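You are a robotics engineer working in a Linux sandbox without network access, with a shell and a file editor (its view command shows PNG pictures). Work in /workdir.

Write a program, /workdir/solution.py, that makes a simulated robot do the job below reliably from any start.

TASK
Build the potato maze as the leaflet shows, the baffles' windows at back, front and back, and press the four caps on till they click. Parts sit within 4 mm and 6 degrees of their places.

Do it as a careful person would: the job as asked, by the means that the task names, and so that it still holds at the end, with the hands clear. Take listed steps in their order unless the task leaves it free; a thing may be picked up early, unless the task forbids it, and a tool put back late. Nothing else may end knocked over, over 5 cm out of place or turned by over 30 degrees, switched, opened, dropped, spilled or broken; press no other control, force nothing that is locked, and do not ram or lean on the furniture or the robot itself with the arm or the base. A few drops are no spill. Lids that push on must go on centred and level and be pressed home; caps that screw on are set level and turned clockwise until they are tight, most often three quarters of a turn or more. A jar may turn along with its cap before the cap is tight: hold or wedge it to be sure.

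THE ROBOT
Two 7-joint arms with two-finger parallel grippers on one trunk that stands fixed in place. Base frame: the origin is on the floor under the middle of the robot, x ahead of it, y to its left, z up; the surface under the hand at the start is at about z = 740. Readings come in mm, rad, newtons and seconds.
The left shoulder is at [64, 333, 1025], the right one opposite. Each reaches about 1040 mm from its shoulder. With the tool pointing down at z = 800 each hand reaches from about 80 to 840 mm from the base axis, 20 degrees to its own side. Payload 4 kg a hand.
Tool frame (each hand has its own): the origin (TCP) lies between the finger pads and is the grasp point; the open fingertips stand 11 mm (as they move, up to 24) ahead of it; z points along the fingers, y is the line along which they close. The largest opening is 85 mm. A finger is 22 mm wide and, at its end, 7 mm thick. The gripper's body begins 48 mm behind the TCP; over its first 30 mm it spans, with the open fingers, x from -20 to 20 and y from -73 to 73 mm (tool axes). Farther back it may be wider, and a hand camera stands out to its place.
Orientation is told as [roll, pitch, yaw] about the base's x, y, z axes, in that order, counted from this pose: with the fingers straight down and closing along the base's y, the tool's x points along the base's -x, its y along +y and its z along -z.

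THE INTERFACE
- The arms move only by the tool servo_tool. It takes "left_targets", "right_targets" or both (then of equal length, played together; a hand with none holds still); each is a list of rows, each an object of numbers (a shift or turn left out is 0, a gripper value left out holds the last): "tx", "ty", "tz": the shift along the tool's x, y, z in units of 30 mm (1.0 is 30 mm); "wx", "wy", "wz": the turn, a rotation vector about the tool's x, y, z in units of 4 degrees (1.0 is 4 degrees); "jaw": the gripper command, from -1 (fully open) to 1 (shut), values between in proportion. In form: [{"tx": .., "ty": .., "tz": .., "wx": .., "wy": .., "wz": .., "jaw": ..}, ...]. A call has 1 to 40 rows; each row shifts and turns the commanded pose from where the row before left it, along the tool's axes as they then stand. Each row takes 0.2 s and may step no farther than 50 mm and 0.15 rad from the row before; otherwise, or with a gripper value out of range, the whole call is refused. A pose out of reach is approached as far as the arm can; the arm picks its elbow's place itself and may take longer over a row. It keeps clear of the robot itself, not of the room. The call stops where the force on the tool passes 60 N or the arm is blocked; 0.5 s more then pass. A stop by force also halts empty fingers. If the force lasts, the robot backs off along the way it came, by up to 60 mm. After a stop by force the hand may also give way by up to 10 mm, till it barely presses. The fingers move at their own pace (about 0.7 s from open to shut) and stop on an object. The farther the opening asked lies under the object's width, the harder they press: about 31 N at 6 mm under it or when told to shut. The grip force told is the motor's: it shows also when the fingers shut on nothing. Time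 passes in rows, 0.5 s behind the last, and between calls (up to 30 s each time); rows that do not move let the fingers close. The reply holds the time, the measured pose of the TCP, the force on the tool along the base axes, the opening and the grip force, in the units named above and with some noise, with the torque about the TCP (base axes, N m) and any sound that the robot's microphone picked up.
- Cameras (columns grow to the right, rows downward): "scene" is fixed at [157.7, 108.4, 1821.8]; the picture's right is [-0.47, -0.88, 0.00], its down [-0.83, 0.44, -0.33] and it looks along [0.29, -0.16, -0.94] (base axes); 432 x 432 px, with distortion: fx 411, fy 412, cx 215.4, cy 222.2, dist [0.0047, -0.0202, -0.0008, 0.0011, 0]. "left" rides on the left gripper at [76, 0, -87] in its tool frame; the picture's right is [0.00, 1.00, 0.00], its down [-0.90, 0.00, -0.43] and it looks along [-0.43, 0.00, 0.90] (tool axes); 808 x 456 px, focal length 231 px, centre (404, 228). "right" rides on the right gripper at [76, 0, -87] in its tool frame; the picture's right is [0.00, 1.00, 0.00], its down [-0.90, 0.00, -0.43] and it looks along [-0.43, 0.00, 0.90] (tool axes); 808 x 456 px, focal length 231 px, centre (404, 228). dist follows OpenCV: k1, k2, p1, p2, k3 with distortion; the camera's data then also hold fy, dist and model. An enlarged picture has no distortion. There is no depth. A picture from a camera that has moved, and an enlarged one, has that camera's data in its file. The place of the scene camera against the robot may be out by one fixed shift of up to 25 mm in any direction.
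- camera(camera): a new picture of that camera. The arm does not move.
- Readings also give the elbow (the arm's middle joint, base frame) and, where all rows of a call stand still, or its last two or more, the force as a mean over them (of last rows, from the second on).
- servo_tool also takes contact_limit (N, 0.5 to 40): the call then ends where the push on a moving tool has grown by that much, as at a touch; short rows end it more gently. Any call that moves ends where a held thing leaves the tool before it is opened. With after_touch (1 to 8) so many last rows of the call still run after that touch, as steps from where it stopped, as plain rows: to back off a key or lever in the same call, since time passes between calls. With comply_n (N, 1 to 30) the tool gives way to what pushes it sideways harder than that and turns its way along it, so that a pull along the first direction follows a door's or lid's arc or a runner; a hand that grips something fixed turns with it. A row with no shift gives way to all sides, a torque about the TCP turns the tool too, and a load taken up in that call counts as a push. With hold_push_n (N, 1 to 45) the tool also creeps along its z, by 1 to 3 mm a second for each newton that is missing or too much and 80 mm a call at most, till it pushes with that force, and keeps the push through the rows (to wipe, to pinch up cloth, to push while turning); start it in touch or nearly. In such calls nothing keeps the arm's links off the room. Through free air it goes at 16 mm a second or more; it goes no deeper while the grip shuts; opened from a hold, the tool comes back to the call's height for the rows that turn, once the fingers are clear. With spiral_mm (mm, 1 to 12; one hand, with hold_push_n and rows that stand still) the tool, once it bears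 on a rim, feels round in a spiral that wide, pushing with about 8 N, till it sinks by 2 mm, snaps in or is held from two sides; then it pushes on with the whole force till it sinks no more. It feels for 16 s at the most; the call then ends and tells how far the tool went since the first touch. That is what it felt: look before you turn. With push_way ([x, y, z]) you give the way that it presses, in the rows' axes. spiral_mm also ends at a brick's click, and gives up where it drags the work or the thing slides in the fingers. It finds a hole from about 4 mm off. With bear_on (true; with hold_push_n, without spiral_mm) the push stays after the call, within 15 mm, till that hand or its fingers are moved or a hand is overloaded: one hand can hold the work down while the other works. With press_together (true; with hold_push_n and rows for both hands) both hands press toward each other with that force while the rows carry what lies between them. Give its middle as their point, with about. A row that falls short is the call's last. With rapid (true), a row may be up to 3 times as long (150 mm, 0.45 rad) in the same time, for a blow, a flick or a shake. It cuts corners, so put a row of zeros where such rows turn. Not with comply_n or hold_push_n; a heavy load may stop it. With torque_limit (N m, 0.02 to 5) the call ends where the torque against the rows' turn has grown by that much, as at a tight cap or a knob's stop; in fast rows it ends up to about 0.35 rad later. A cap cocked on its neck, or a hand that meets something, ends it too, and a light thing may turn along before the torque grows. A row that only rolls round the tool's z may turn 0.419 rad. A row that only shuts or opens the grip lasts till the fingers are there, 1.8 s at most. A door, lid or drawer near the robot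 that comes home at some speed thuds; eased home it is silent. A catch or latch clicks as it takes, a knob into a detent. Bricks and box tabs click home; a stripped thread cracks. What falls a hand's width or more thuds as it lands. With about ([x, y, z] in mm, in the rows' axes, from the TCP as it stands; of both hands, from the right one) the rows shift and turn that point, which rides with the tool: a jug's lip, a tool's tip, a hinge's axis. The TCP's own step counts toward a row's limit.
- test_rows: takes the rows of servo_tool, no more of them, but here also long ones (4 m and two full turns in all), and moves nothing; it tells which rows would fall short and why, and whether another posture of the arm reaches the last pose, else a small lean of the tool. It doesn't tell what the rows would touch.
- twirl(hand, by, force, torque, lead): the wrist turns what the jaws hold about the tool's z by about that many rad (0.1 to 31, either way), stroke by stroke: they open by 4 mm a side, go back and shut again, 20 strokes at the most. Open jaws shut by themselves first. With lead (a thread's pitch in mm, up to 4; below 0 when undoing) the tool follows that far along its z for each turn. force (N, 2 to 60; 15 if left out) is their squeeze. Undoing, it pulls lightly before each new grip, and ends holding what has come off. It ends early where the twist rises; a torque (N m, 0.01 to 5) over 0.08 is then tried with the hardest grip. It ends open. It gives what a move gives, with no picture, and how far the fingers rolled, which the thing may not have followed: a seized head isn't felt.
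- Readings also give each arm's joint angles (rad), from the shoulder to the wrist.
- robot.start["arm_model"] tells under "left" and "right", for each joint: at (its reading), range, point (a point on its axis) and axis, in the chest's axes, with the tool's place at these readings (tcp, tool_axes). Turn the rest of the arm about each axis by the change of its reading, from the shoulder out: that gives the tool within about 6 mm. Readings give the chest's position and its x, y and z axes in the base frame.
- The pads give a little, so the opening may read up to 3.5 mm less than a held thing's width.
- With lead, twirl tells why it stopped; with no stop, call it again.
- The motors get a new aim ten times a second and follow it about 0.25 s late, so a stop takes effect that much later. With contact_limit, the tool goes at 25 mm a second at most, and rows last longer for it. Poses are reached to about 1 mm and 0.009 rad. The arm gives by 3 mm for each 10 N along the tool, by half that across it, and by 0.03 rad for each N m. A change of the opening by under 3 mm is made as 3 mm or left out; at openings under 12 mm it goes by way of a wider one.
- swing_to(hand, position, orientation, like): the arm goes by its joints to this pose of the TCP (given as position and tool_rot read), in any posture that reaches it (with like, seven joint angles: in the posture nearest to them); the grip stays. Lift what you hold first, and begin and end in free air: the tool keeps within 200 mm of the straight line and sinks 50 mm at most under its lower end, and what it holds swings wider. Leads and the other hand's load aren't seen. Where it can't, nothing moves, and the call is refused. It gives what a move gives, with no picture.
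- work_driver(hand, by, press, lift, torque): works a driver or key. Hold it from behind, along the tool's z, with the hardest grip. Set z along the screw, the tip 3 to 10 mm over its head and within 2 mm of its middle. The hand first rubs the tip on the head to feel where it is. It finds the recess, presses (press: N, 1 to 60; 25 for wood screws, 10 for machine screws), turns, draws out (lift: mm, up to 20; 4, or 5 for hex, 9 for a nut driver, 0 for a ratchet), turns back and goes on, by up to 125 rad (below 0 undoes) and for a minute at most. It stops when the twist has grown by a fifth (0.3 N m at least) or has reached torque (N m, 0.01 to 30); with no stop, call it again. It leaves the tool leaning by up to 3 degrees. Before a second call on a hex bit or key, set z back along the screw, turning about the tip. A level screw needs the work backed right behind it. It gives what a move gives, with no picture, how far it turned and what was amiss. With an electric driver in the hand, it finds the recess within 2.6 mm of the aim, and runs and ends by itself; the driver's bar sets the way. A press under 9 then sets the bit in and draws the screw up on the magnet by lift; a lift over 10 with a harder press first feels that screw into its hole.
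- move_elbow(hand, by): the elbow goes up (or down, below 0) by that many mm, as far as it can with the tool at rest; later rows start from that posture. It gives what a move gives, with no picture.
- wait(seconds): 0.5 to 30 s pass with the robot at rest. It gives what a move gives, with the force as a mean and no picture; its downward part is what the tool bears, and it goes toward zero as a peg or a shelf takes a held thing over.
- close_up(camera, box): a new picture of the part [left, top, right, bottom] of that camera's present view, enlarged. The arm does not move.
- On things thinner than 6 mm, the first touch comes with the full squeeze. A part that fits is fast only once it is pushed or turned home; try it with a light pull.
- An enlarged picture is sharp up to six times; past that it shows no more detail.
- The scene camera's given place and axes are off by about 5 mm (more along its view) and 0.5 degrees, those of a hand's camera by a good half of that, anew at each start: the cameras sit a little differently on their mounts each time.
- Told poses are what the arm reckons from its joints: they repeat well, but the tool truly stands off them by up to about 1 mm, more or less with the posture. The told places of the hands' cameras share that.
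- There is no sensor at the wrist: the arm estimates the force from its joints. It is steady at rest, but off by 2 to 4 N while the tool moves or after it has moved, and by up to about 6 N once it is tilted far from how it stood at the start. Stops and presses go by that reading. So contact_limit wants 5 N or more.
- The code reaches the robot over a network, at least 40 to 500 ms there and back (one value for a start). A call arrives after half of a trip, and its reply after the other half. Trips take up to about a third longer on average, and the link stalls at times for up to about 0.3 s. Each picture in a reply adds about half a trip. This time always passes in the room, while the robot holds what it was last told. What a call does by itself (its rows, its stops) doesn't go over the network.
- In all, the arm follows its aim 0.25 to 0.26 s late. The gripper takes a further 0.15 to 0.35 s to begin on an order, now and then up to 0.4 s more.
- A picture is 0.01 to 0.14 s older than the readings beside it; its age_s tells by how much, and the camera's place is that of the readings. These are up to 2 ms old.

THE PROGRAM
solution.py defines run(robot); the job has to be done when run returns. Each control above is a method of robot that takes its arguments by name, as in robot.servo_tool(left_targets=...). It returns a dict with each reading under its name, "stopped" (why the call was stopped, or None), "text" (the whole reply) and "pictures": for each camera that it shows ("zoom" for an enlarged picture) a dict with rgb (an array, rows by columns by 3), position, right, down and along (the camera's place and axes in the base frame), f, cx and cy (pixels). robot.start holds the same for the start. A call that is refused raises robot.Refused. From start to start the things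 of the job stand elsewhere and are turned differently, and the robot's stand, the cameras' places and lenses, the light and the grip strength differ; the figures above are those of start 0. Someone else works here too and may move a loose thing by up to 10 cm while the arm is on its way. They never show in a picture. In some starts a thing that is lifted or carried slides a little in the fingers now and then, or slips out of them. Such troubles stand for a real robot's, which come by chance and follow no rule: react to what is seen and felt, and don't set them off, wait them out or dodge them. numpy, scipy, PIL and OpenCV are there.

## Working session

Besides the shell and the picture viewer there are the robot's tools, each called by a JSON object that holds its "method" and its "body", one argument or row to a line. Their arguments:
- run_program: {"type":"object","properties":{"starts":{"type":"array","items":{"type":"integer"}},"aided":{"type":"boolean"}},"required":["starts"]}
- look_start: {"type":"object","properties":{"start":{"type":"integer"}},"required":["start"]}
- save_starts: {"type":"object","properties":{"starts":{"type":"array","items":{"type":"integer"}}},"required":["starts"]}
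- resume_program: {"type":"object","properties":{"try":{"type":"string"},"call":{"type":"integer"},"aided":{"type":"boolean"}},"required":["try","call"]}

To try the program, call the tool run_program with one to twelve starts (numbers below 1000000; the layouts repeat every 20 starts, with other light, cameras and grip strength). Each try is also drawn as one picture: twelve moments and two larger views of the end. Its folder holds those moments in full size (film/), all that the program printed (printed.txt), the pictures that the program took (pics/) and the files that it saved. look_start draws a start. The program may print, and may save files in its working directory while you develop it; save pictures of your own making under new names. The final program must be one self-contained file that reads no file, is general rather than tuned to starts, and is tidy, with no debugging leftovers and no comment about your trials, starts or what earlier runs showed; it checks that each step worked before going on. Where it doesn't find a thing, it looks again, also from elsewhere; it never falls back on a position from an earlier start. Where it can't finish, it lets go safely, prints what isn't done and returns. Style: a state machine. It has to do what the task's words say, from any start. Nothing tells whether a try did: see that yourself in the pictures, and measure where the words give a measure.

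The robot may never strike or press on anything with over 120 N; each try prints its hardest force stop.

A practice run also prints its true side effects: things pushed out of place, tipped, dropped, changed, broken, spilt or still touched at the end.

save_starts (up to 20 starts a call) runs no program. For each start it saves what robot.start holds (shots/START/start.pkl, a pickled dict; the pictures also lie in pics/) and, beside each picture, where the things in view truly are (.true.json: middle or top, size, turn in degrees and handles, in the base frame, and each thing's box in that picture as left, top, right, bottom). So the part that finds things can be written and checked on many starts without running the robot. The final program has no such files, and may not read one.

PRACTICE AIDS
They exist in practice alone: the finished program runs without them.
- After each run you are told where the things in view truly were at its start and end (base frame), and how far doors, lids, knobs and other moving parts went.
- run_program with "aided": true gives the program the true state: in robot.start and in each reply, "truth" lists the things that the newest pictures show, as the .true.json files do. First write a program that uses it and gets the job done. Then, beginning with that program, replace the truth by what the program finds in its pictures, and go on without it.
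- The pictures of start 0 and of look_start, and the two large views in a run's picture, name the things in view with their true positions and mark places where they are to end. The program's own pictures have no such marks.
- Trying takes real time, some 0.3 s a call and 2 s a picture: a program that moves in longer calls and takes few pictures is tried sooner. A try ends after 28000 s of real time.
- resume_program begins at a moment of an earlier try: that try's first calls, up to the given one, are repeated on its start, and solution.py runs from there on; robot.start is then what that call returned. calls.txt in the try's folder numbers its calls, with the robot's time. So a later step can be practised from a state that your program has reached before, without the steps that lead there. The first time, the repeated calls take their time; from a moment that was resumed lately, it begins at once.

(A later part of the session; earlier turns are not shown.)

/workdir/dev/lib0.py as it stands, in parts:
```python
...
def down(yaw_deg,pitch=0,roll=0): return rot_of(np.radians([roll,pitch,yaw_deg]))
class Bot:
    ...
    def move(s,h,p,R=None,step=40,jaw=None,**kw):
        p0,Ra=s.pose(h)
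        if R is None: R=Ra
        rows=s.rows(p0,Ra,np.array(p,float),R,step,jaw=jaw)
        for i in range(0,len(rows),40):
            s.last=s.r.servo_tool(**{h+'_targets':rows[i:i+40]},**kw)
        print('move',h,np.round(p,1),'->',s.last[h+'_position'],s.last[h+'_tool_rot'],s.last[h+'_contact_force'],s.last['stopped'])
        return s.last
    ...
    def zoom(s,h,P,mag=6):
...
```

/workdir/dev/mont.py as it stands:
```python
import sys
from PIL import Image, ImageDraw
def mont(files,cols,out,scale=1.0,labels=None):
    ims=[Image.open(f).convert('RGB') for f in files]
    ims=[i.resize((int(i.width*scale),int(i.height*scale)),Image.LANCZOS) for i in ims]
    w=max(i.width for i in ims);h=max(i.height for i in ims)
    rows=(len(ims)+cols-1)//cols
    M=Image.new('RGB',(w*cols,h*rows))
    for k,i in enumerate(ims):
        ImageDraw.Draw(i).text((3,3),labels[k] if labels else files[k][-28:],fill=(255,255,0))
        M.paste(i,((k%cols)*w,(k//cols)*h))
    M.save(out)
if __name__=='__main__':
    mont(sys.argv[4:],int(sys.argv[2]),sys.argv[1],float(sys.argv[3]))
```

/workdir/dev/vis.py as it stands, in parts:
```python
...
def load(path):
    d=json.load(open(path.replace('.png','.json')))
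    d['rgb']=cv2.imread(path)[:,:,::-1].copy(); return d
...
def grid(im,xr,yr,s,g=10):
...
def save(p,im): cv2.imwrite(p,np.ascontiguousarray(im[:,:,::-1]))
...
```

{"method": "run_program", "body": {
  "starts": [7]
}}

```text
start 7: the program ran to its end; ended at 72 s after 55 calls; force stops 0; side effects: none; picture: runs/007_start7/film.png
truly, at the start (base frame, mm): maze base middle [454.0, 59.0, 752.0], turned -14.0 degrees; window wall middle [375.0, 364.0, 791.0], turned -99.0 degrees; black baffle middle [414.0, 358.0, 798.0], turned -99.0 degrees; black baffle middle [454.0, 352.0, 798.0], turned -99.0 degrees; black baffle middle [493.0, 345.0, 798.0], turned -99.0 degrees; short wall middle [533.0, 339.0, 791.0], turned -99.0 degrees; clear pane middle [572.0, 332.0, 791.0], turned -99.0 degrees; long wall middle [612.0, 326.0, 791.0], turned -99.0 degrees; corner post middle [437.0, -151.0, 811.0], turned -86.0 degrees; corner post middle [441.0, -205.0, 811.0], turned -86.0 degrees; corner post middle [444.0, -259.0, 811.0], turned -86.0 degrees; corner post middle [448.0, -313.0, 811.0], turned -86.0 degrees; clay pot middle [357.0, -153.0, 762.0], turned -86.0 degrees; seed potato middle [362.0, -225.0, 772.0], turned -86.0 degrees; maze lid middle [552.0, -225.0, 757.0], turned -86.0 degrees; post cap middle [393.0, -280.0, 752.0], turned 94.0 degrees
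truly, at the end (base frame, mm): maze base middle [454.0, 59.0, 752.0], turned -14.0 degrees; window wall middle [375.0, 364.0, 791.0], turned -99.0 degrees; black baffle middle [414.0, 358.0, 798.0], turned -99.0 degrees; black baffle middle [454.0, 352.0, 798.0], turned -99.0 degrees; black baffle middle [493.0, 345.0, 798.0], turned -99.0 degrees; short wall middle [533.0, 339.0, 791.0], turned -99.0 degrees; clear pane middle [572.0, 332.0, 791.0], turned -99.0 degrees; long wall middle [612.0, 326.0, 791.0], turned -99.0 degrees; corner post middle [437.0, -151.0, 811.0], turned -86.0 degrees; corner post middle [441.0, -205.0, 811.0], turned -86.0 degrees; corner post middle [444.0, -259.0, 811.0], turned -86.0 degrees; corner post middle [448.0, -313.0, 811.0], turned -86.0 degrees; clay pot middle [357.0, -153.0, 762.0], turned -86.0 degrees; seed potato middle [362.0, -225.0, 772.0], turned -86.0 degrees; maze lid middle [552.0, -225.0, 757.0], turned -86.0 degrees; post cap middle [393.0, -280.0, 752.0], turned 94.0 degrees
.] [0.9, -2.2, -0.2] [0.243, 0.649, -0.574, 1.627, 0.405, 0.986, 0.62]
sc1 [ 0.2 -0.3  0. ] [ 0. -2. -3.] [0.8, -2.0, 0.1] [0.246, 0.653, -0.572, 1.625, 0.407, 0.984, 0.618]
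down [ 0.8 -0.8 -0.2] [ 0. -2.  1.] [-0.1, -2.3, 0.1] [0.243, 0.651, -0.572, 1.628, 0.407, 0.983, 0.62]
down [ 0.3 -0.8 -0.5] [0. 0. 1.] [0.5, -1.3, 1.2] [0.244, 0.658, -0.569, 1.637, 0.41, 0.969, 0.616]
down [ 0.2 -0.6 -0.8] [0. 0. 0.] [-0.6, -0.8, 0.1] [0.248, 0.665, -0.564, 1.642, 0.417, 0.956, 0.611]
down [ 0.5 -0.8 -0.2] [ 0. -2.  0.] [-0.6, -2.4, 0.8] [0.25, 0.672, -0.56, 1.648, 0.421, 0.944, 0.607]
down [ 0.5 -0.8 -0.6] [0. 0. 0.] [-0.2, 0.0, 0.2] [0.253, 0.679, -0.555, 1.653, 0.426, 0.932, 0.604]
 [ 0.8 -1.2 -0.3] [-1. -4. -3.] [-0.3, -0.8, 0.9] [-0.611, 0.417, -0.895, 1.553, 0.332, 1.326, 2.039]
 [ -1.7 -14.3   1.5] [  5.   5. -86.] [-1.1, 0.0, 0.2] [-0.117, 1.258, -2.063, 1.52, 1.237, 2.049, 3.061]
90 900 0 [ 12.1 -14.5   1.4] [ -4.   0. -86.] [-1.4, -1.2, 0.1] [0.223, 1.389, -1.852, 1.297, 1.464, 1.89, 3.063]
zoom [454.  59. 764.] ['1.60 times; it has an f, cx and cy of its own']
180 900 0 [ 10.9 -15.1   1.5] [    2.     2. -1641.] [-1.8, -2.0, -0.1] [0.269, 1.501, -2.051, 1.311, 1.628, 2.049, 3.06]
zoom [454.  59. 764.] ['1.60 times; it has an f, cx and cy of its own']
270 900 0 [ 11.1 -15.    1.9] [-3.00e+00 -4.00e+00  3.07e+03] [-1.7, -1.9, -0.2] [0.269, 1.499, -2.049, 1.311, 1.628, 2.049, 3.06]
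zoom [454.  59. 764.] ['1.60 times; it has an f, cx and cy of its own']
360 900 0 [ 11.  -15.    1.8] [ 1.000e+00 -4.000e+00  1.499e+03] [-1.5, -1.9, -0.3] [0.269, 1.499, -2.049, 1.311, 1.628, 2.049, 3.06]
zoom [454.  59. 764.] ['1.60 times; it has an f, cx and cy of its own']
270 900 20 [ 11.3 -15.6   1.5] [  -0.   -3. 1495.] [0.8, 0.1, -0.9] [0.218, 1.281, -1.503, 0.958, 0.956, 1.78, 1.831]
zoom [454.  59. 764.] ['1.60 times; it has an f, cx and cy of its own']
180 1000 0 [ 11.5 -15.7   2. ] [   2.   -2. 1500.] [-0.7, -0.8, -2.6] [0.257, 0.883, -1.211, 1.117, 0.808, 1.6, 0.243]
zoom [454.  59. 764.] ['2.40 times; it has an f, cx and cy of its own']
180 830 0 [ 10.3 -14.9   1.7] [ 4.0e+00 -1.0e+00  1.5e+03] [0.6, 0.1, -0.6] [0.229, 1.077, -1.117, 1.391, 0.976, 1.269, 0.089]
zoom [454.  59. 764.] ['1.60 times; it has an f, cx and cy of its own']
right hand would fall short: row 1, 2 (row 1: the arm would meet the other arm; short by 126.0 mm and 0.0 rad; no clear posture reaches the last pose from here; it does with the tool turned by [0.489, -0.175, 0.0] rad about the base axes)
```

```bash
cd /workdir; cat runs/007_start7/printed.txt | grep -v ^zoom | cut -c1-400
```

```text
move right [ 450 -380 1030] -> [450.3, -380.1, 1030.4] [0.004, -0.003, 0.0] [-0.3, 0.2, -0.9] None
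0 900 0 [-0.2 -0.7 -1. ] [2. 0. 0.] [0.1, -0.9, 0.0] [0.026, 0.782, -1.012, 1.595, 0.707, 1.171, 1.943]
90 900 0 [-0.4 -0.9 -0.3] [3. 0. 0.] [-0.6, -1.0, -0.7] [0.216, 0.634, -0.621, 1.602, 0.414, 1.042, 0.613]
180 900 0 [ 0.5 -0.4  0.4] [-4.  2. -2.] [1.2, -1.0, 0.8] [0.466, 0.557, -0.201, 1.611, 0.122, 0.986, -0.703]
270 900 0 [-0.2 -0.6 -0.4] [-3.  0. -3.] [-1.0, -1.2, 0.6] [0.726, 0.543, 0.192, 1.628, -0.124, 0.979, -2.058]
180 900 20 [ 0.  -0.4 -0.5] [ 2. -4. -3.] [0.1, -1.2, -0.7] [0.742, 0.417, -0.016, 1.927, 0.454, 0.586, -1.107]
90 1000 0 [ 0.7 -0.1  0.3] [ 2. -2. -7.] [0.2, -0.2, 0.1] [0.211, 0.517, -0.632, 1.424, 0.311, 1.299, 0.714]
90 830 0 [ 0.2  0.3 -0.9] [ 2. -2. -6.] [0.1, -1.2, 1.8] [0.276, 0.721, -0.518, 1.686, 0.452, 0.855, 0.588]
sc20 [-0.1  0.  -0.3] [ 2. -1. -7.] [-0.7, -1.0, 1.3] [0.25, 0.634, -0.564, 1.604, 0.386, 1.016, 0.635]
sc20 [ 0.   0.3 -0.3] [ 0. -2. -3.] [1.1, -2.6, 0.9] [0.243, 0.578, -0.553, 1.646, 0.347, 1.016, 0.557]
sc20 [-0.1 -0.3 -1. ] [3. 1. 0.] [-0.3, 0.3, 1.0] [0.323, 0.672, -0.543, 1.632, 0.405, 0.956, 0.557]
sc20 [ 0.2 -0.5 -0.3] [ 2. -2. -3.] [-0.5, -2.0, 0.4] [0.293, 0.627, -0.567, 1.782, 0.431, 0.86, 0.597]
sc20 [ 0.3 -0.7 -0.4] [ 0. -2. -6.] [-0.1, 0.2, -0.5] [0.286, 0.616, -0.531, 1.641, 0.361, 0.983, 0.517]
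sc20 [ 0.6 -0.3 -1. ] [-2. -0. -4.] [-1.4, -1.6, 1.4] [0.202, 0.632, -0.539, 1.71, 0.393, 0.909, 0.632]
sc5 [ 0.7 -0.7 -0.3] [-0. -2. -1.] [1.3, -1.5, 1.2] [0.25, 0.66, -0.555, 1.621, 0.401, 0.976, 0.661]
sc5 [ 0.5 -0.4 -0.2] [-0. -2. -5.] [0.6, -0.9, -0.7] [0.253, 0.648, -0.55, 1.648, 0.396, 0.958, 0.637]
sc5 [ 0.9 -0.5 -0.2] [-2. -2. -1.] [-0.7, -2.4, -0.6] [0.234, 0.644, -0.574, 1.637, 0.405, 0.979, 0.616]
sc5 [ 0.1 -0.3 -0.6] [ 0.  0. -3.] [0.4, -2.1, -0.3] [0.248, 0.639, -0.567, 1.634, 0.396, 0.986, 0.583]
sc5 [-0.  -0.7  0.2] [ 0.  0. -2.] [-0.6, -2.2, -1.2] [0.225, 0.621, -0.578, 1.656, 0.393, 0.981, 0.609]
sc5 [ 0.4 -0.5 -0.2] [ 0.  0. -1.] [-0.1, 1.5, 0.5] [0.248, 0.641, -0.564, 1.614, 0.389, 1.0, 0.579]
sc1 [ 0.5 -0.6 -0.5] [ 0.  0. -2.] [-0.5, -0.3, -0.4] [0.236, 0.653, -0.576, 1.627, 0.408, 0.984, 0.634]
sc1 [-0.2 -0.4 -0.3] [ 0.  0. -0.] [-0.5, -1.9, 0.2] [0.241, 0.651, -0.572, 1.635, 0.407, 0.977, 0.618]
sc1 [ 0.5 -0.3 -0.2] [ 0.  0. -3.] [0.9, -1.6, 0.3] [0.239, 0.653, -0.574, 1.632, 0.408, 0.979, 0.628]
sc1 [-0.1 -0.9 -0.7] [ 0.  0. -4.] [1.5, -1.3, 0.1] [0.243, 0.649, -0.576, 1.628, 0.407, 0.986, 0.625]
sc1 [ 0.7 -0.8 -0.2] [ 0. -2. -6.] [0.9, -2.2, -0.2] [0.243, 0.649, -0.574, 1.627, 0.405, 0.986, 0.62]
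sc1 [ 0.2 -0.3  0. ] [ 0. -2. -3.] [0.8, -2.0, 0.1] [0.246, 0.653, -0.572, 1.625, 0.407, 0.984, 0.618]
down [ 0.8 -0.8 -0.2] [ 0. -2.  1.] [-0.1, -2.3, 0.1] [0.243, 0.651, -0.572, 1.628, 0.407, 0.983, 0.62]
down [ 0.3 -0.8 -0.5] [0. 0. 1.] [0.5, -1.3, 1.2] [0.244, 0.658, -0.569, 1.637, 0.41, 0.969, 0.616]
down [ 0.2 -0.6 -0.8] [0. 0. 0.] [-0.6, -0.8, 0.1] [0.248, 0.665, -0.564, 1.642, 0.417, 0.956, 0.611]
down [ 0.5 -0.8 -0.2] [ 0. -2.  0.] [-0.6, -2.4, 0.8] [0.25, 0.672, -0.56, 1.648, 0.421, 0.944, 0.607]
down [ 0.5 -0.8 -0.6] [0. 0. 0.] [-0.2, 0.0, 0.2] [0.253, 0.679, -0.555, 1.653, 0.426, 0.932, 0.604]
 [ 0.8 -1.2 -0.3] [-1. -4. -3.] [-0.3, -0.8, 0.9] [-0.611, 0.417, -0.895, 1.553, 0.332, 1.326, 2.039]
 [ -1.7 -14.3   1.5] [  5.   5. -86.] [-1.1, 0.0, 0.2] [-0.117, 1.258, -2.063, 1.52, 1.237, 2.049, 3.061]
90 900 0 [ 12.1 -14.5   1.4] [ -4.   0. -86.] [-1.4, -1.2, 0.1] [0.223, 1.389, -1.852, 1.297, 1.464, 1.89, 3.063]
180 900 0 [ 10.9 -15.1   1.5] [    2.     2. -1641.] [-1.8, -2.0, -0.1] [0.269, 1.501, -2.051, 1.311, 1.628, 2.049, 3.06]
270 900 0 [ 11.1 -15.    1.9] [-3.00e+00 -4.00e+00  3.07e+03] [-1.7, -1.9, -0.2] [0.269, 1.499, -2.049, 1.311, 1.628, 2.049, 3.06]
360 900 0 [ 11.  -15.    1.8] [ 1.000e+00 -4.000e+00  1.499e+03] [-1.5, -1.9, -0.3] [0.269, 1.499, -2.049, 1.311, 1.628, 2.049, 3.06]
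270 900 20 [ 11.3 -15.6   1.5] [  -0.   -3. 1495.] [0.8, 0.1, -0.9] [0.218, 1.281, -1.503, 0.958, 0.956, 1.78, 1.831]
180 1000 0 [ 11.5 -15.7   2. ] [   2.   -2. 1500.] [-0.7, -0.8, -2.6] [0.257, 0.883, -1.211, 1.117, 0.808, 1.6, 0.243]
180 830 0 [ 10.3 -14.9   1.7] [ 4.0e+00 -1.0e+00  1.5e+03] [0.6, 0.1, -0.6] [0.229, 1.077, -1.117, 1.391, 0.976, 1.269, 0.089]
right hand would fall short: row 1, 2 (row 1: the arm would meet the other arm; short by 126.0 mm and 0.0 rad; no clear posture reaches the last pose from here; it does with the tool turned by [0.489, -0.175, 0.0] rad about the base axes)
```

```bash
cd /workdir
cat > dev/core.py <<'E'
import numpy as np, cv2
from scipy.optimize import least_squares
from scipy.spatial.transform import Rotation
from scipy.ndimage import map_coordinates
def spin(v): return Rotation.from_rotvec(v).as_matrix()
def turn(a): return spin([0,0,a])
class Picture:
    def __init__(s,d,mount=np.zeros(6)):
        s.rgb=np.asarray(d['rgb']); s.f,s.c=d['f'],np.array([d['cx'],d['cy']])
        s.told=np.array(d['position'],float),Rotation.from_matrix(np.array([d['right'],d['down'],d['along']]).T).as_matrix()
        s.log=np.log(cv2.GaussianBlur(s.rgb.astype(np.float32),(0,0),0.9)+12)
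        s.remount(mount)
    def remount(s,m):
        s.eye=s.told[0]+s.told[1]@m[:3]; s.axes=s.told[1]@spin(m[3:])
    def project(s,P):
        q=(np.asarray(P)-s.eye)@s.axes
        return s.c+s.f*q[...,:2]/q[...,2:]
    def sample(s,uv,im=None):
        im=s.log if im is None else im
        sh=uv.shape[:-1]; m=(uv.reshape(-1,uv.shape[-2],2)-0.5).astype(np.float32)
        return cv2.remap(im,m[...,0],m[...,1],cv2.INTER_LINEAR,borderMode=cv2.BORDER_REPLICATE).reshape(sh+(-1,))
def seg(a,b,step=2.,trim=1.):
    a,b=np.array(a,float),np.array(b,float);L=np.linalg.norm(b-a);n=max(2,int((L-2*trim)/step)+1)
    t=(b-a)/L
    return np.hstack([a+np.linspace(trim,L-trim,n)[:,None]*t,np.tile(t,(n,1))])
def rect(cx,cy,w,h,z=0,step=2.):
    c=[(cx-w/2,cy-h/2,z),(cx+w/2,cy-h/2,z),(cx+w/2,cy+h/2,z),(cx-w/2,cy+h/2,z)]
    return np.vstack([seg(c[i],c[(i+1)%4],step) for i in range(4)])
def ring(cx,cy,r,z=0,n=36):
    a=np.arange(n)*2*np.pi/n
    return np.stack([cx+r*np.cos(a),cy+r*np.sin(a),np.full(n,z),-np.sin(a),np.cos(a),0*a],1)
def find_edges(pic,E,reach,pol=0):
    uv=pic.project(E[:,:3]); t=pic.project(E[:,:3]+0.1*E[:,3:])-uv; t/=np.linalg.norm(t,axis=1,keepdims=True)
    n=np.stack([-t[:,1],t[:,0]],1)
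    s=np.arange(-reach-1,reach+1.01,0.5)
    prof=np.mean([pic.sample(uv[:,None]+s[None,:,None]*n[:,None]+k*t[:,None]) for k in(-2,-1,0,1,2)],0)
    g=prof[:,2:]-prof[:,:-2]
    g=np.linalg.norm(g,axis=2)/1.732 if pol==0 else pol*g.mean(2)
    k=np.argmax(g[:,1:-1],1)+1;i=np.arange(len(k))
    a,b,c=g[i,k-1],g[i,k],g[i,k+1]
    off=s[k+1]+0.25*(a-c)/np.minimum(a-2*b+c,-1e-6)
    h,w=pic.rgb.shape[:2]
    ok=(b>=a)&(b>=c)&(b>0.03)&(uv.min(1)>reach)&(uv[:,0]<w-reach)&(uv[:,1]<h-reach)
    return uv+off[:,None]*n,n,ok,b
E
cat > dev/cal1.py <<'E'
import sys; sys.path.insert(0,'dev')
from core import *; from vis import load,save; import glob
def model(g):
    sx,sy,sw,s0,sp,sl,st,px,pr=g
    parts=[rect(a*sx,b*sy,20.4,20.4) for a in(-1,1) for b in(-1,1)]
    parts=[ (p-[a*sx,b*sy,0,0,0,0])*[sw/20.4,sw/20.4,1,1,1,1]+[a*sx,b*sy,0,0,0,0] for p,(a,b) in zip(parts,[(a,b) for a in(-1,1) for b in(-1,1)])]
    for k in range(3): parts.append(rect(0,0,4.5,91.4)*[st/4.5,sl/91.4,1,1,1,1]+[s0+k*sp,0,0,0,0,0])
    parts.append(ring(px,0,pr))
    return np.vstack(parts)
def place(E,x): 
    R=turn(x[2]); return np.hstack([E[:,:3]@R.T+[x[0],x[1],x[3]],E[:,3:]@R.T])
fs=sorted(glob.glob('runs/007_start7/pics/*zoom.png'))
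for name,ff in (('left',fs[:7]),('right',fs[7:])):
    pics=[Picture(load(f)) for f in ff]
    x=np.r_[454,59,np.radians(-14),764,np.zeros(6),106,51,20.4,-17.8,41,91.4,4.5,-61.3,23.5]
    for reach in (14,10,6,4,3,2,2):
        obs=[]
        for p in pics:
            p.remount(x[4:10]); q,n,ok,b=find_edges(p,place(model(x[10:]),x),reach,1); obs.append((q,n,ok))
        def res(y,sep=False):
            E=place(model(y[10:]),y); out=[]
            for p,(q,n,ok) in zip(pics,obs):
                p.remount(y[4:10]); out.append((((p.project(E[:,:3])-q)*n).sum(1))[ok])
            if sep: return out
            return np.concatenate(out+[y[4:7]/3,y[7:10]/0.005,(y[10:]-x[10:])*(100 if reach>4 else 0.01),[(y[3]-764)*10]])
        x=least_squares(res,x,loss='soft_l1' if reach>4 else 'cauchy',f_scale=0.7,x_scale='jac').x
    np.set_printoptions(precision=3,suppress=True)
    print(name,x[:2],np.degrees(x[2]),x[3],'mount',x[4:7],x[7:10]*1000,'\n',x[10:])
    print([ (len(r),round(float(np.median(abs(r))),2)) for r in res(x,True)])
    for p in pics:
        y=x.copy()
        for reach in(3,2):
            p.remount(x[4:10]);q,n,ok,b=find_edges(p,place(model(x[10:]),y),reach,1)
            y[:4]=least_squares(lambda z:((p.project(place(model(x[10:]),z)[:,:3])-q)*n).sum(1)[ok],y[:4],loss='cauchy',f_scale=.5).x
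        print('   single',(y[:4]-x[:4])*[1,1,1000,1], np.median(abs(((p.project(place(model(x[10:]),y)[:,:3])-q)*n).sum(1)[ok])))
im=cv2.resize(p.rgb,None,fx=2,fy=2)
for u in p.project(place(model(x[10:]),y)[:,:3]): cv2.circle(im,tuple((u*2).astype(int)),1,(0,255,0),-1)
save('v/a.png',im)
E
python3 dev/cal1.py
```

```text
left [455.04   59.475] -13.515445146512832 764.0163387921615 mount [-0.942  3.542  0.027] [ 5.77   7.478 -5.842] 
 [104.948  49.982  19.916 -18.015  40.991  90.505   4.314 -60.662  23.266]
[(461, 0.18), (451, 0.17), (456, 0.25), (473, 0.13), (471, 0.16), (478, 0.15), (436, 0.2)]
   single [-0.037  0.082  0.065  0.067] 0.16019438209668885
   single [-0.009  0.041 -0.007 -0.214] 0.13385034598554038
   single [-0.04   0.101 -0.099 -0.199] 0.23282585891626528
   single [ 0.005 -0.094 -0.056  0.055] 0.10551236074399195
   single [ 0.01   0.016 -0.133 -0.104] 0.14952723779784585
   single [ 0.006 -0.014  0.469  0.115] 0.14566648315907132
   single [ 0.002 -0.09  -0.116  0.087] 0.19591669143656643
right [454.619  59.507] -13.37596461711247 765.6448565208359 mount [-3.713 -0.267 -4.962] [ 0.519 -1.137 -2.492] 
 [104.907  49.951  19.681 -18.012  40.935  90.306   4.238 -60.592  23.349]
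[(424, 0.33), (432, 0.22), (432, 0.18), (431, 0.19), (462, 0.22), (478, 0.14), (439, 0.18)]
   single [ 0.083 -0.303 -0.016 -0.179] 0.21832672348599427
   single [0.029 0.116 0.111 0.007] 0.20885643811028543
   single [-0.049  0.097  0.134 -0.047] 0.21262937860082465
   single [-0.04   0.1    0.247 -0.092] 0.20625260951740604
   single [-0.025 -0.032 -0.196  0.13 ] 0.22926029173048781
   single [-0.01   0.024 -0.143  0.051] 0.14067045846006784
   single [ 0.007 -0.012  0.071  0.009] 0.16718385930353777
```

```bash
cd /workdir
cat dev/lib0.py > solution.py; cat >> solution.py <<'E'
def run(robot):
    b=Bot(robot)
    b.move('left',[480,330,1000],down(90))
    b.move('left',[480,360,960],down(171))
    robot.camera(camera='left')
    b.zoom('left',[420,358,820],2.5)
    b.zoom('left',[572,332,820],1.7)
    b.move('left',[620,330,960],down(171))
    b.zoom('left',[490,345,800],1.7)
    b.move('left',[454,352,930],down(81))
    b.zoom('left',[490,345,800],1.3)
    b.move('left',[480,430,1000],down(90))
    b.move('right',[450,-200,1000],down(-90))
    b.move('right',[420,-200,950],down(-176))
    robot.camera(camera='right')
    b.zoom('right',[360,-190,772],3)
    b.zoom('right',[441,-205,870],5)
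    b.zoom('right',[552,-225,757],1.7)
    b.move('right',[330,-260,950],down(-86))
    b.move('right',[300,-230,810],down(-86))
    robot.camera(camera='right')
    b.zoom('right',[362,-225,772],3)
    b.zoom('right',[357,-153,762],3)
    b.zoom('right',[393,-280,752],5)
    b.move('right',[300,-230,950],down(-86))
    b.move('right',[600,-230,950],down(-86))
    b.move('right',[630,-270,830],down(-86))
    robot.camera(camera='right')
    b.zoom('right',[552,-225,757],5)
    b.zoom('right',[441,-205,810],2)
E
```

```text
(no output)
```

{"method": "run_program", "body": {
  "starts": [7]
}}

```text
start 7: the program ran to its end; ended at 37 s after 28 calls; force stops 0; side effects: none; picture: runs/008_start7/film.png
truly, at the start (base frame, mm): maze base middle [454.0, 59.0, 752.0], turned -14.0 degrees; window wall middle [375.0, 364.0, 791.0], turned -99.0 degrees; black baffle middle [414.0, 358.0, 798.0], turned -99.0 degrees; black baffle middle [454.0, 352.0, 798.0], turned -99.0 degrees; black baffle middle [493.0, 345.0, 798.0], turned -99.0 degrees; short wall middle [533.0, 339.0, 791.0], turned -99.0 degrees; clear pane middle [572.0, 332.0, 791.0], turned -99.0 degrees; long wall middle [612.0, 326.0, 791.0], turned -99.0 degrees; corner post middle [437.0, -151.0, 811.0], turned -86.0 degrees; corner post middle [441.0, -205.0, 811.0], turned -86.0 degrees; corner post middle [444.0, -259.0, 811.0], turned -86.0 degrees; corner post middle [448.0, -313.0, 811.0], turned -86.0 degrees; clay pot middle [357.0, -153.0, 762.0], turned -86.0 degrees; seed potato middle [362.0, -225.0, 772.0], turned -86.0 degrees; maze lid middle [552.0, -225.0, 757.0], turned -86.0 degrees; post cap middle [393.0, -280.0, 752.0], turned 94.0 degrees
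truly, at the end (base frame, mm): maze base middle [454.0, 59.0, 752.0], turned -14.0 degrees; window wall middle [375.0, 364.0, 791.0], turned -99.0 degrees; black baffle middle [414.0, 358.0, 798.0], turned -99.0 degrees; black baffle middle [454.0, 352.0, 798.0], turned -99.0 degrees; black baffle middle [493.0, 345.0, 798.0], turned -99.0 degrees; short wall middle [533.0, 339.0, 791.0], turned -99.0 degrees; clear pane middle [572.0, 332.0, 791.0], turned -99.0 degrees; long wall middle [612.0, 326.0, 791.0], turned -99.0 degrees; corner post middle [437.0, -151.0, 811.0], turned -86.0 degrees; corner post middle [441.0, -205.0, 811.0], turned -86.0 degrees; corner post middle [444.0, -259.0, 811.0], turned -86.0 degrees; corner post middle [448.0, -313.0, 811.0], turned -86.0 degrees; clay pot middle [357.0, -153.0, 762.0], turned -86.0 degrees; seed potato middle [362.0, -225.0, 772.0], turned -86.0 degrees; maze lid middle [552.0, -225.0, 757.0], turned -86.0 degrees; post cap middle [393.0, -280.0, 752.0], turned 94.0 degrees
move left [ 480  330 1000] -> [480.0, 330.0, 999.9] [0.002, -0.002, 1.569] [1.4, -0.9, 2.4] None
move left [480 360 960] -> [479.5, 359.7, 960.9] [0.002, 0.002, 2.988] [0.1, -2.4, 0.9] None
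zoom [420, 358, 820] ['2.49 times; it has an f, cx and cy of its own']
zoom [572, 332, 820] ['1.70 times; it has an f, cx and cy of its own']
move left [620 330 960] -> [619.7, 330.1, 960.5] [0.002, 0.003, 2.985] [0.9, -1.3, -1.7] None
zoom [490, 345, 800] ['1.70 times; it has an f, cx and cy of its own']
move left [454 352 930] -> [455.1, 351.9, 929.8] [0.0, -0.005, 1.408] [1.5, -1.4, -0.2] None
zoom [490, 345, 800] ['1.30 times; it has an f, cx and cy of its own']
move left [ 480  430 1000] -> [479.8, 430.6, 1001.0] [0.004, 0.005, 1.569] [-0.7, -1.5, -1.0] None
move right [ 450 -200 1000] -> [449.7, -200.2, 1000.6] [-0.005, -0.003, -1.571] [1.1, 1.0, -1.6] None
move right [ 420 -200  950] -> [420.0, -199.6, 950.6] [-0.002, 0.002, -3.074] [1.0, 0.3, -0.7] None
zoom [360, -190, 772] ['3.00 times; it has an f, cx and cy of its own']
zoom [441, -205, 870] ['4.96 times; it has an f, cx and cy of its own']
zoom [552, -225, 757] ['1.70 times; it has an f, cx and cy of its own']
move right [ 330 -260  950] -> [330.9, -260.9, 949.9] [0.007, 0.005, -1.495] [-0.9, -0.3, 0.2] None
move right [ 300 -230  810] -> [298.8, -229.7, 809.3] [-0.006, -0.002, -1.499] [-1.0, -0.1, 0.4] None
zoom [362, -225, 772] ['3.00 times; it has an f, cx and cy of its own']
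zoom [357, -153, 762] ['2.99 times; it has an f, cx and cy of its own']
zoom [393, -280, 752] ['5.01 times; it has an f, cx and cy of its own']
move right [ 300 -230  950] -> [299.6, -230.2, 950.7] [0.002, -0.002, -1.51] [1.2, -0.2, -0.1] None
move right [ 600 -230  950] -> [600.6, -229.1, 949.3] [0.002, -0.002, -1.501] [-0.9, -0.8, 0.5] None
move right [ 630 -270  830] -> [630.3, -270.1, 830.1] [-0.002, 0.0, -1.499] [-0.3, -0.1, -1.1] None
zoom [552, -225, 757] ['5.01 times; it has an f, cx and cy of its own']
zoom [441, -205, 810] ['2.00 times; it has an f, cx and cy of its own']
```

```bash
cd /workdir; ls runs/008_start7/pics/*.png | xargs -n1 basename | tr '\n' ' '; python3 dev/mont.py v/a.png 3 0.8 $(ls runs/008_start7/pics/*.png | tail -n +4 | head -15)
```

```text
000_left.png 000_right.png 000_scene.png 004_left.png 005_zoom.png 006_zoom.png 008_zoom.png 011_zoom.png 016_right.png 017_zoom.png 018_zoom.png 019_zoom.png 023_right.png 024_zoom.png 025_zoom.png 026_zoom.png 031_right.png 032_zoom.png 033_zoom.png 
```

View /workdir/v/a.png

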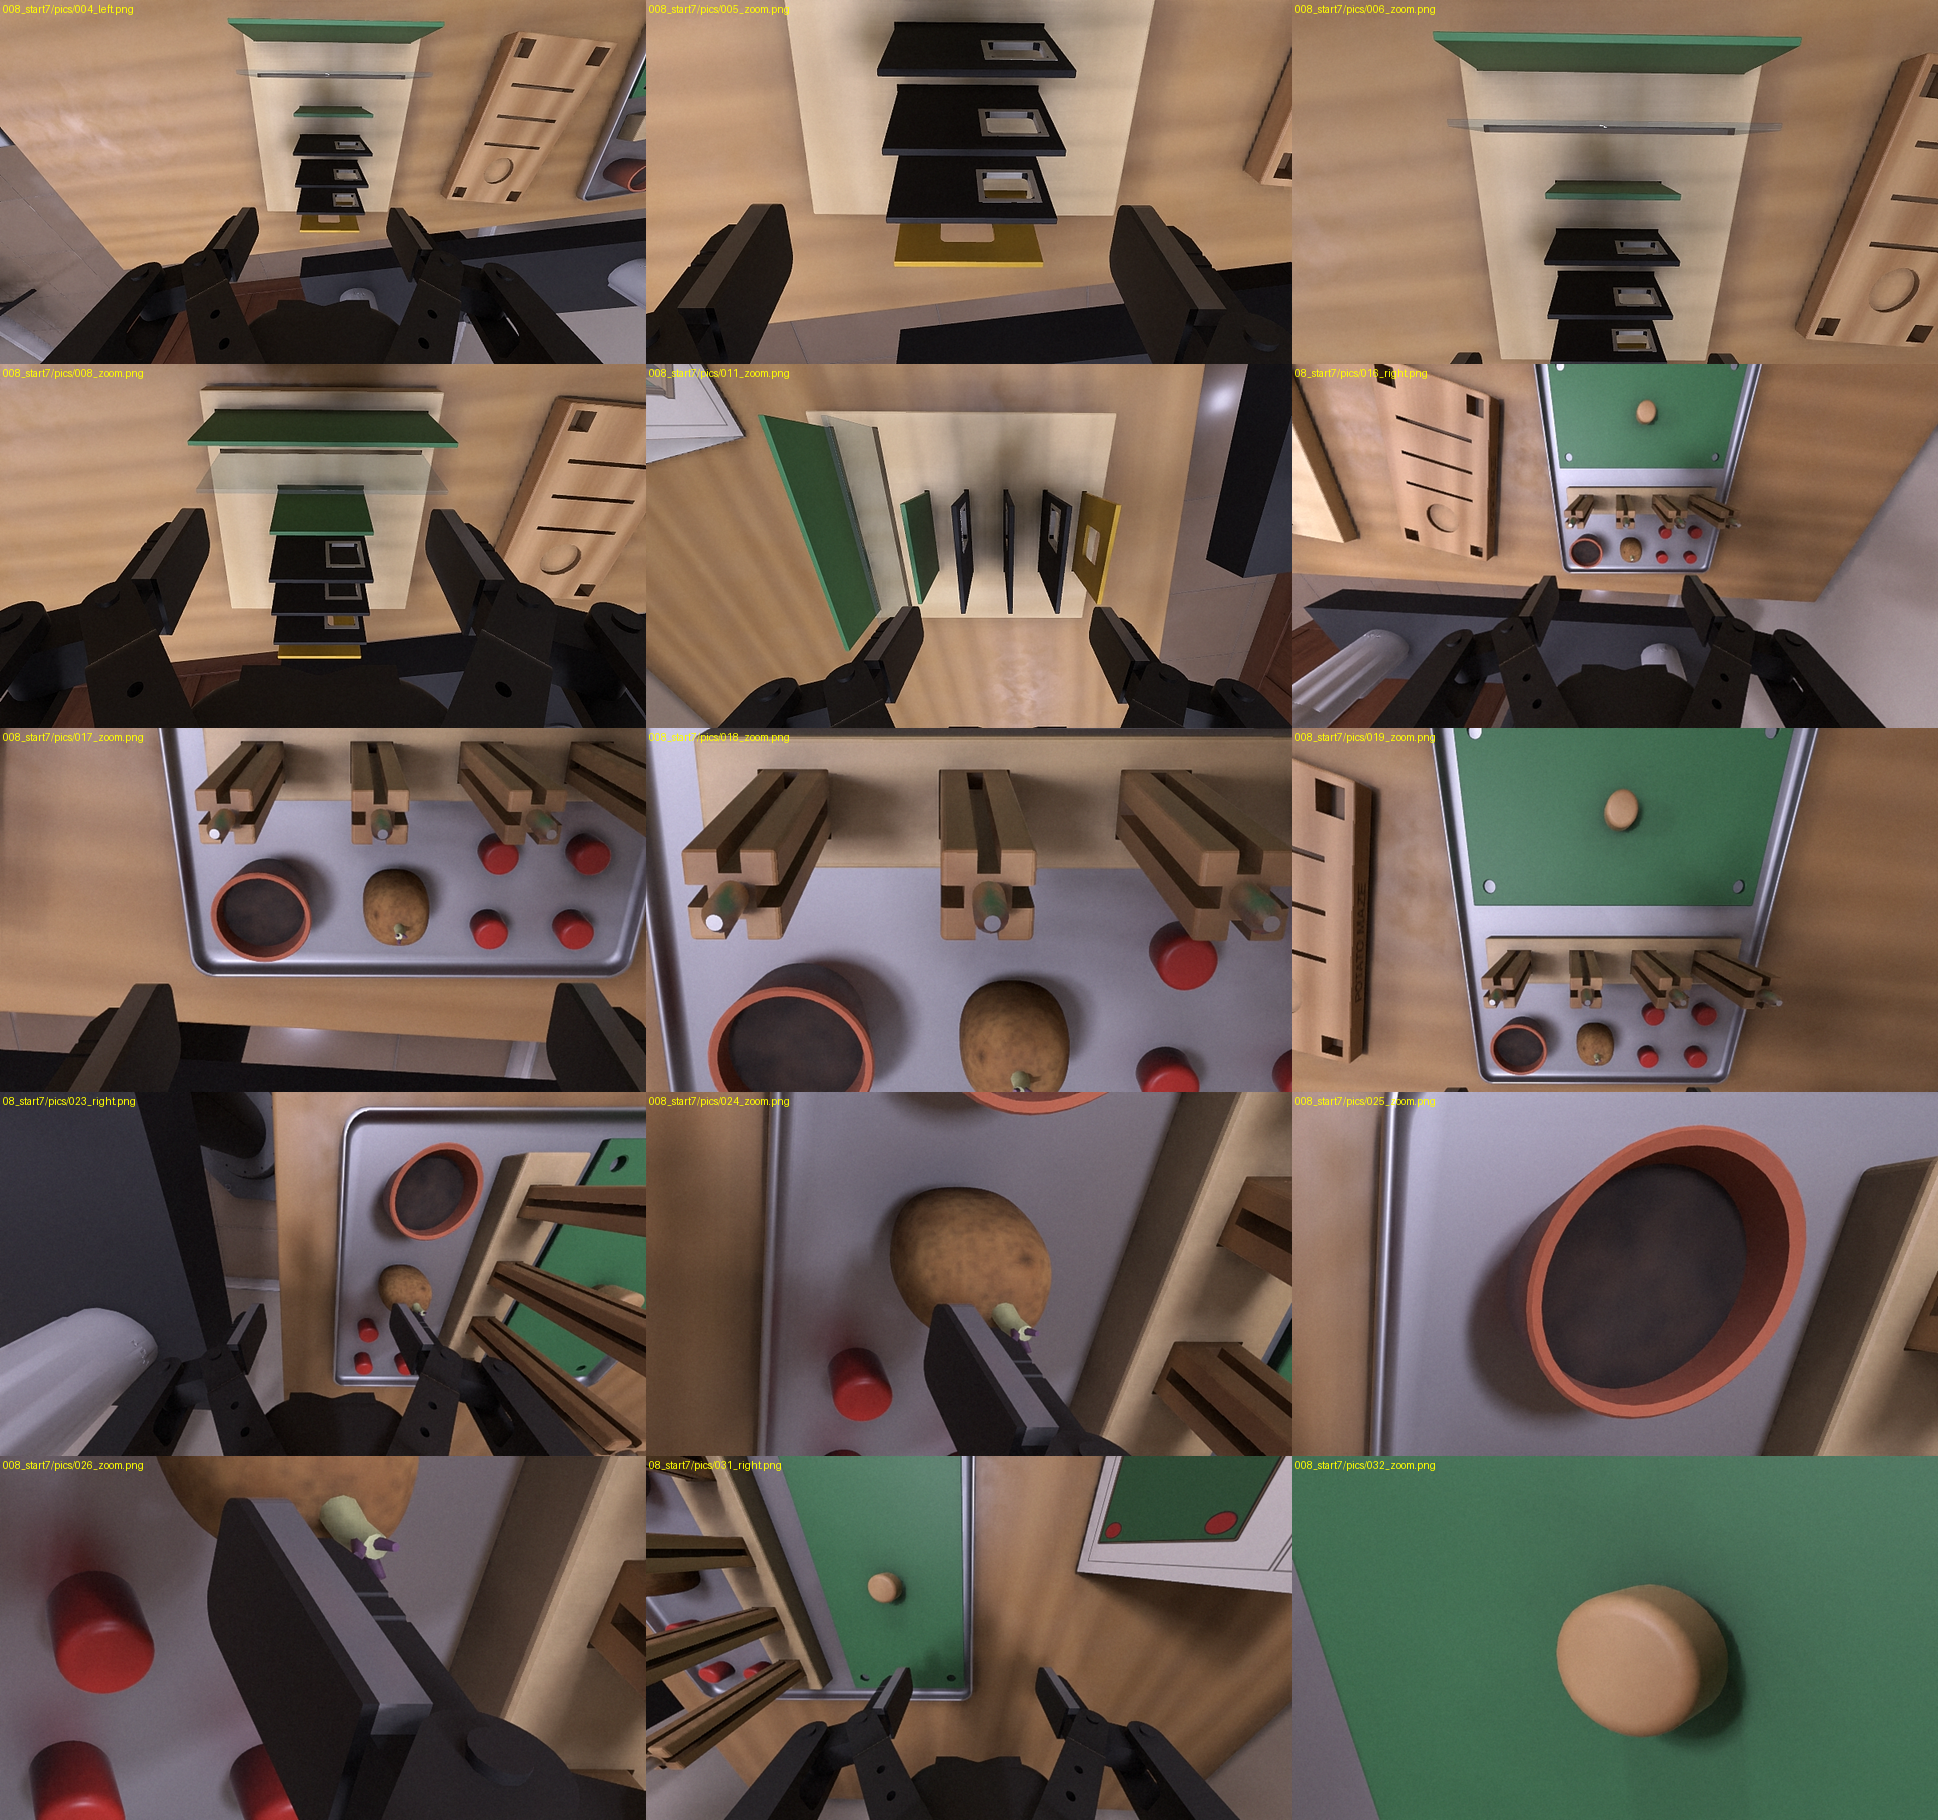

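```bash
cd /workdir; cat > dev/meas.py <<'E'
import sys; sys.path.insert(0,'dev')
from core import *; from vis import load,save,grid; import glob
np.set_printoptions(precision=2,suppress=True)
ML=np.array([-0.94,3.54,0.03,.00577,.00748,-.00584]); MR=np.array([-3.71,-0.27,-4.96,.0005,-.0011,-.0025])
def P(run,n,m): return Picture(load(glob.glob(f'runs/{run:03d}_*/pics/{n:03d}_*.png')[0]),m)
def ray(p,uv): d=p.axes@np.r_[(np.array(uv)-p.c)/p.f,1]; return d/np.linalg.norm(d)
def tri(*a):
    A=0;b=0
    for p,uv in a:
        d=ray(p,uv);M=np.eye(3)-np.outer(d,d);A=A+M;b=b+M@p.eye
    X=np.linalg.solve(A,b);return X,[p.project(X)-uv for p,uv in a]
def orth(p,o,ex,ey,xr,yr,s,g=5):
    X,Y=np.meshgrid(np.arange(xr[0],xr[1],s),np.arange(yr[1],yr[0],-s))
    return grid(p.sample(p.project(np.array(o)+X[...,None]*np.array(ex)+Y[...,None]*np.array(ey)),p.rgb),xr,yr,s,g)
def fit(pics,model,x,reaches=(12,8,5,3,2),pol=0,show=None):
    x=np.array(x,float)
    for r in reaches:
        obs=[find_edges(p,model(x),r,pol) for p in pics]
        f=lambda y:np.concatenate([((p.project(model(y)[:,:3])-q)*n).sum(1)[ok] for p,(q,n,ok,b) in zip(pics,obs)]+[(y-x)*0.05])
        x=least_squares(f,x,loss='cauchy',f_scale=r/4).x
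    return x,np.median(abs(f(x)))
def place(E,x,y,z,yaw): R=turn(np.radians(yaw)); return np.hstack([E[:,:3]@R.T+[x,y,z],E[:,3:]@R.T])
def sc(E,a,b): return E*[a,b,1,1,1,1]
E
cat > dev/m1.py <<'E'
from meas import *
a,b=P(5,22,MR),P(8,18,MR)
print('pin tip',tri((a,(433,254)),(b,(432.5,241))))
print('corner',tri((a,(353,174)),(b,(485,264))),tri((a,(508,326)),(b,(368,151))))
# lid
a,b,c=P(5,26,MR),P(8,19,MR),P(8,31,MR)
def lid(x):
    E=[sc(rect(0,0,240,130,step=4),x[4]/240,x[5]/130)]+[ring(u*105,v*50,x[6],n=12) for u in(-1,1) for v in(-1,1)]
    return place(np.vstack(E),*x[:4])
print('lid',fit([a,b,c],lid,[552,-225,748,-86,240,130,5]))
pp=[P(8,25,MR),P(8,17,MR),P(8,18,MR)]
print('pot outer',fit(pp,lambda x:place(ring(0,0,x[3],n=60),*x[:3],0),[357,-153,782,27]))
print('pot inner',fit(pp,lambda x:place(ring(0,0,x[3],n=60),*x[:3],0),[357,-153,782,23.5],(8,5,3)))
E
python3 dev/m1.py; python3 - <<'E'
import sys; sys.path.insert(0,'dev')
from meas import *
a=np.radians(-86);ex=np.array([np.cos(a),np.sin(a),0]);ey=np.array([-np.sin(a),np.cos(a),0]);ez=np.array([0,0,1.])
A=orth(P(5,22,MR),[441,-205,857],ex,ey,(-15,15),(-15,15),0.05)
B=orth(P(8,33,MR),np.array([441,-205,800])+ey*9.8,ex,ez,(-30,30),(-60,90),0.25,10)
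C=orth(P(8,33,MR),np.array([441,-205,800]),ex,ez,(-30,30),(-60,90),0.25,10)
D=cv2.resize(P(8,33,MR).rgb,None,fx=600/456,fy=600/456)
save('v/a.png',np.hstack([A,B,C,D]))
E
```

```text
pin tip (array([ 440.44, -205.11,  871.56]), [array([ 3.17, -1.05]), array([ 2.43, -0.52])])
corner (array([ 431.14, -215.75,  854.56]), [array([ 0.19, -0.06]), array([ 0.15, -0.02])]) (array([ 449.61, -194.24,  854.25]), [array([ 2.66, -0.95]), array([ 2.22, -0.62])])
lid (array([ 552.14, -224.43,  749.87,  -85.87,  239.53,  129.87,    4.71]), np.float64(0.34546164441485044))
pot outer (array([ 355.23, -152.07,  783.82,   26.47]), np.float64(0.27098337096924885))
pot inner (array([ 356.72, -152.11,  781.22,   23.94]), np.float64(0.3956503379532703))
```

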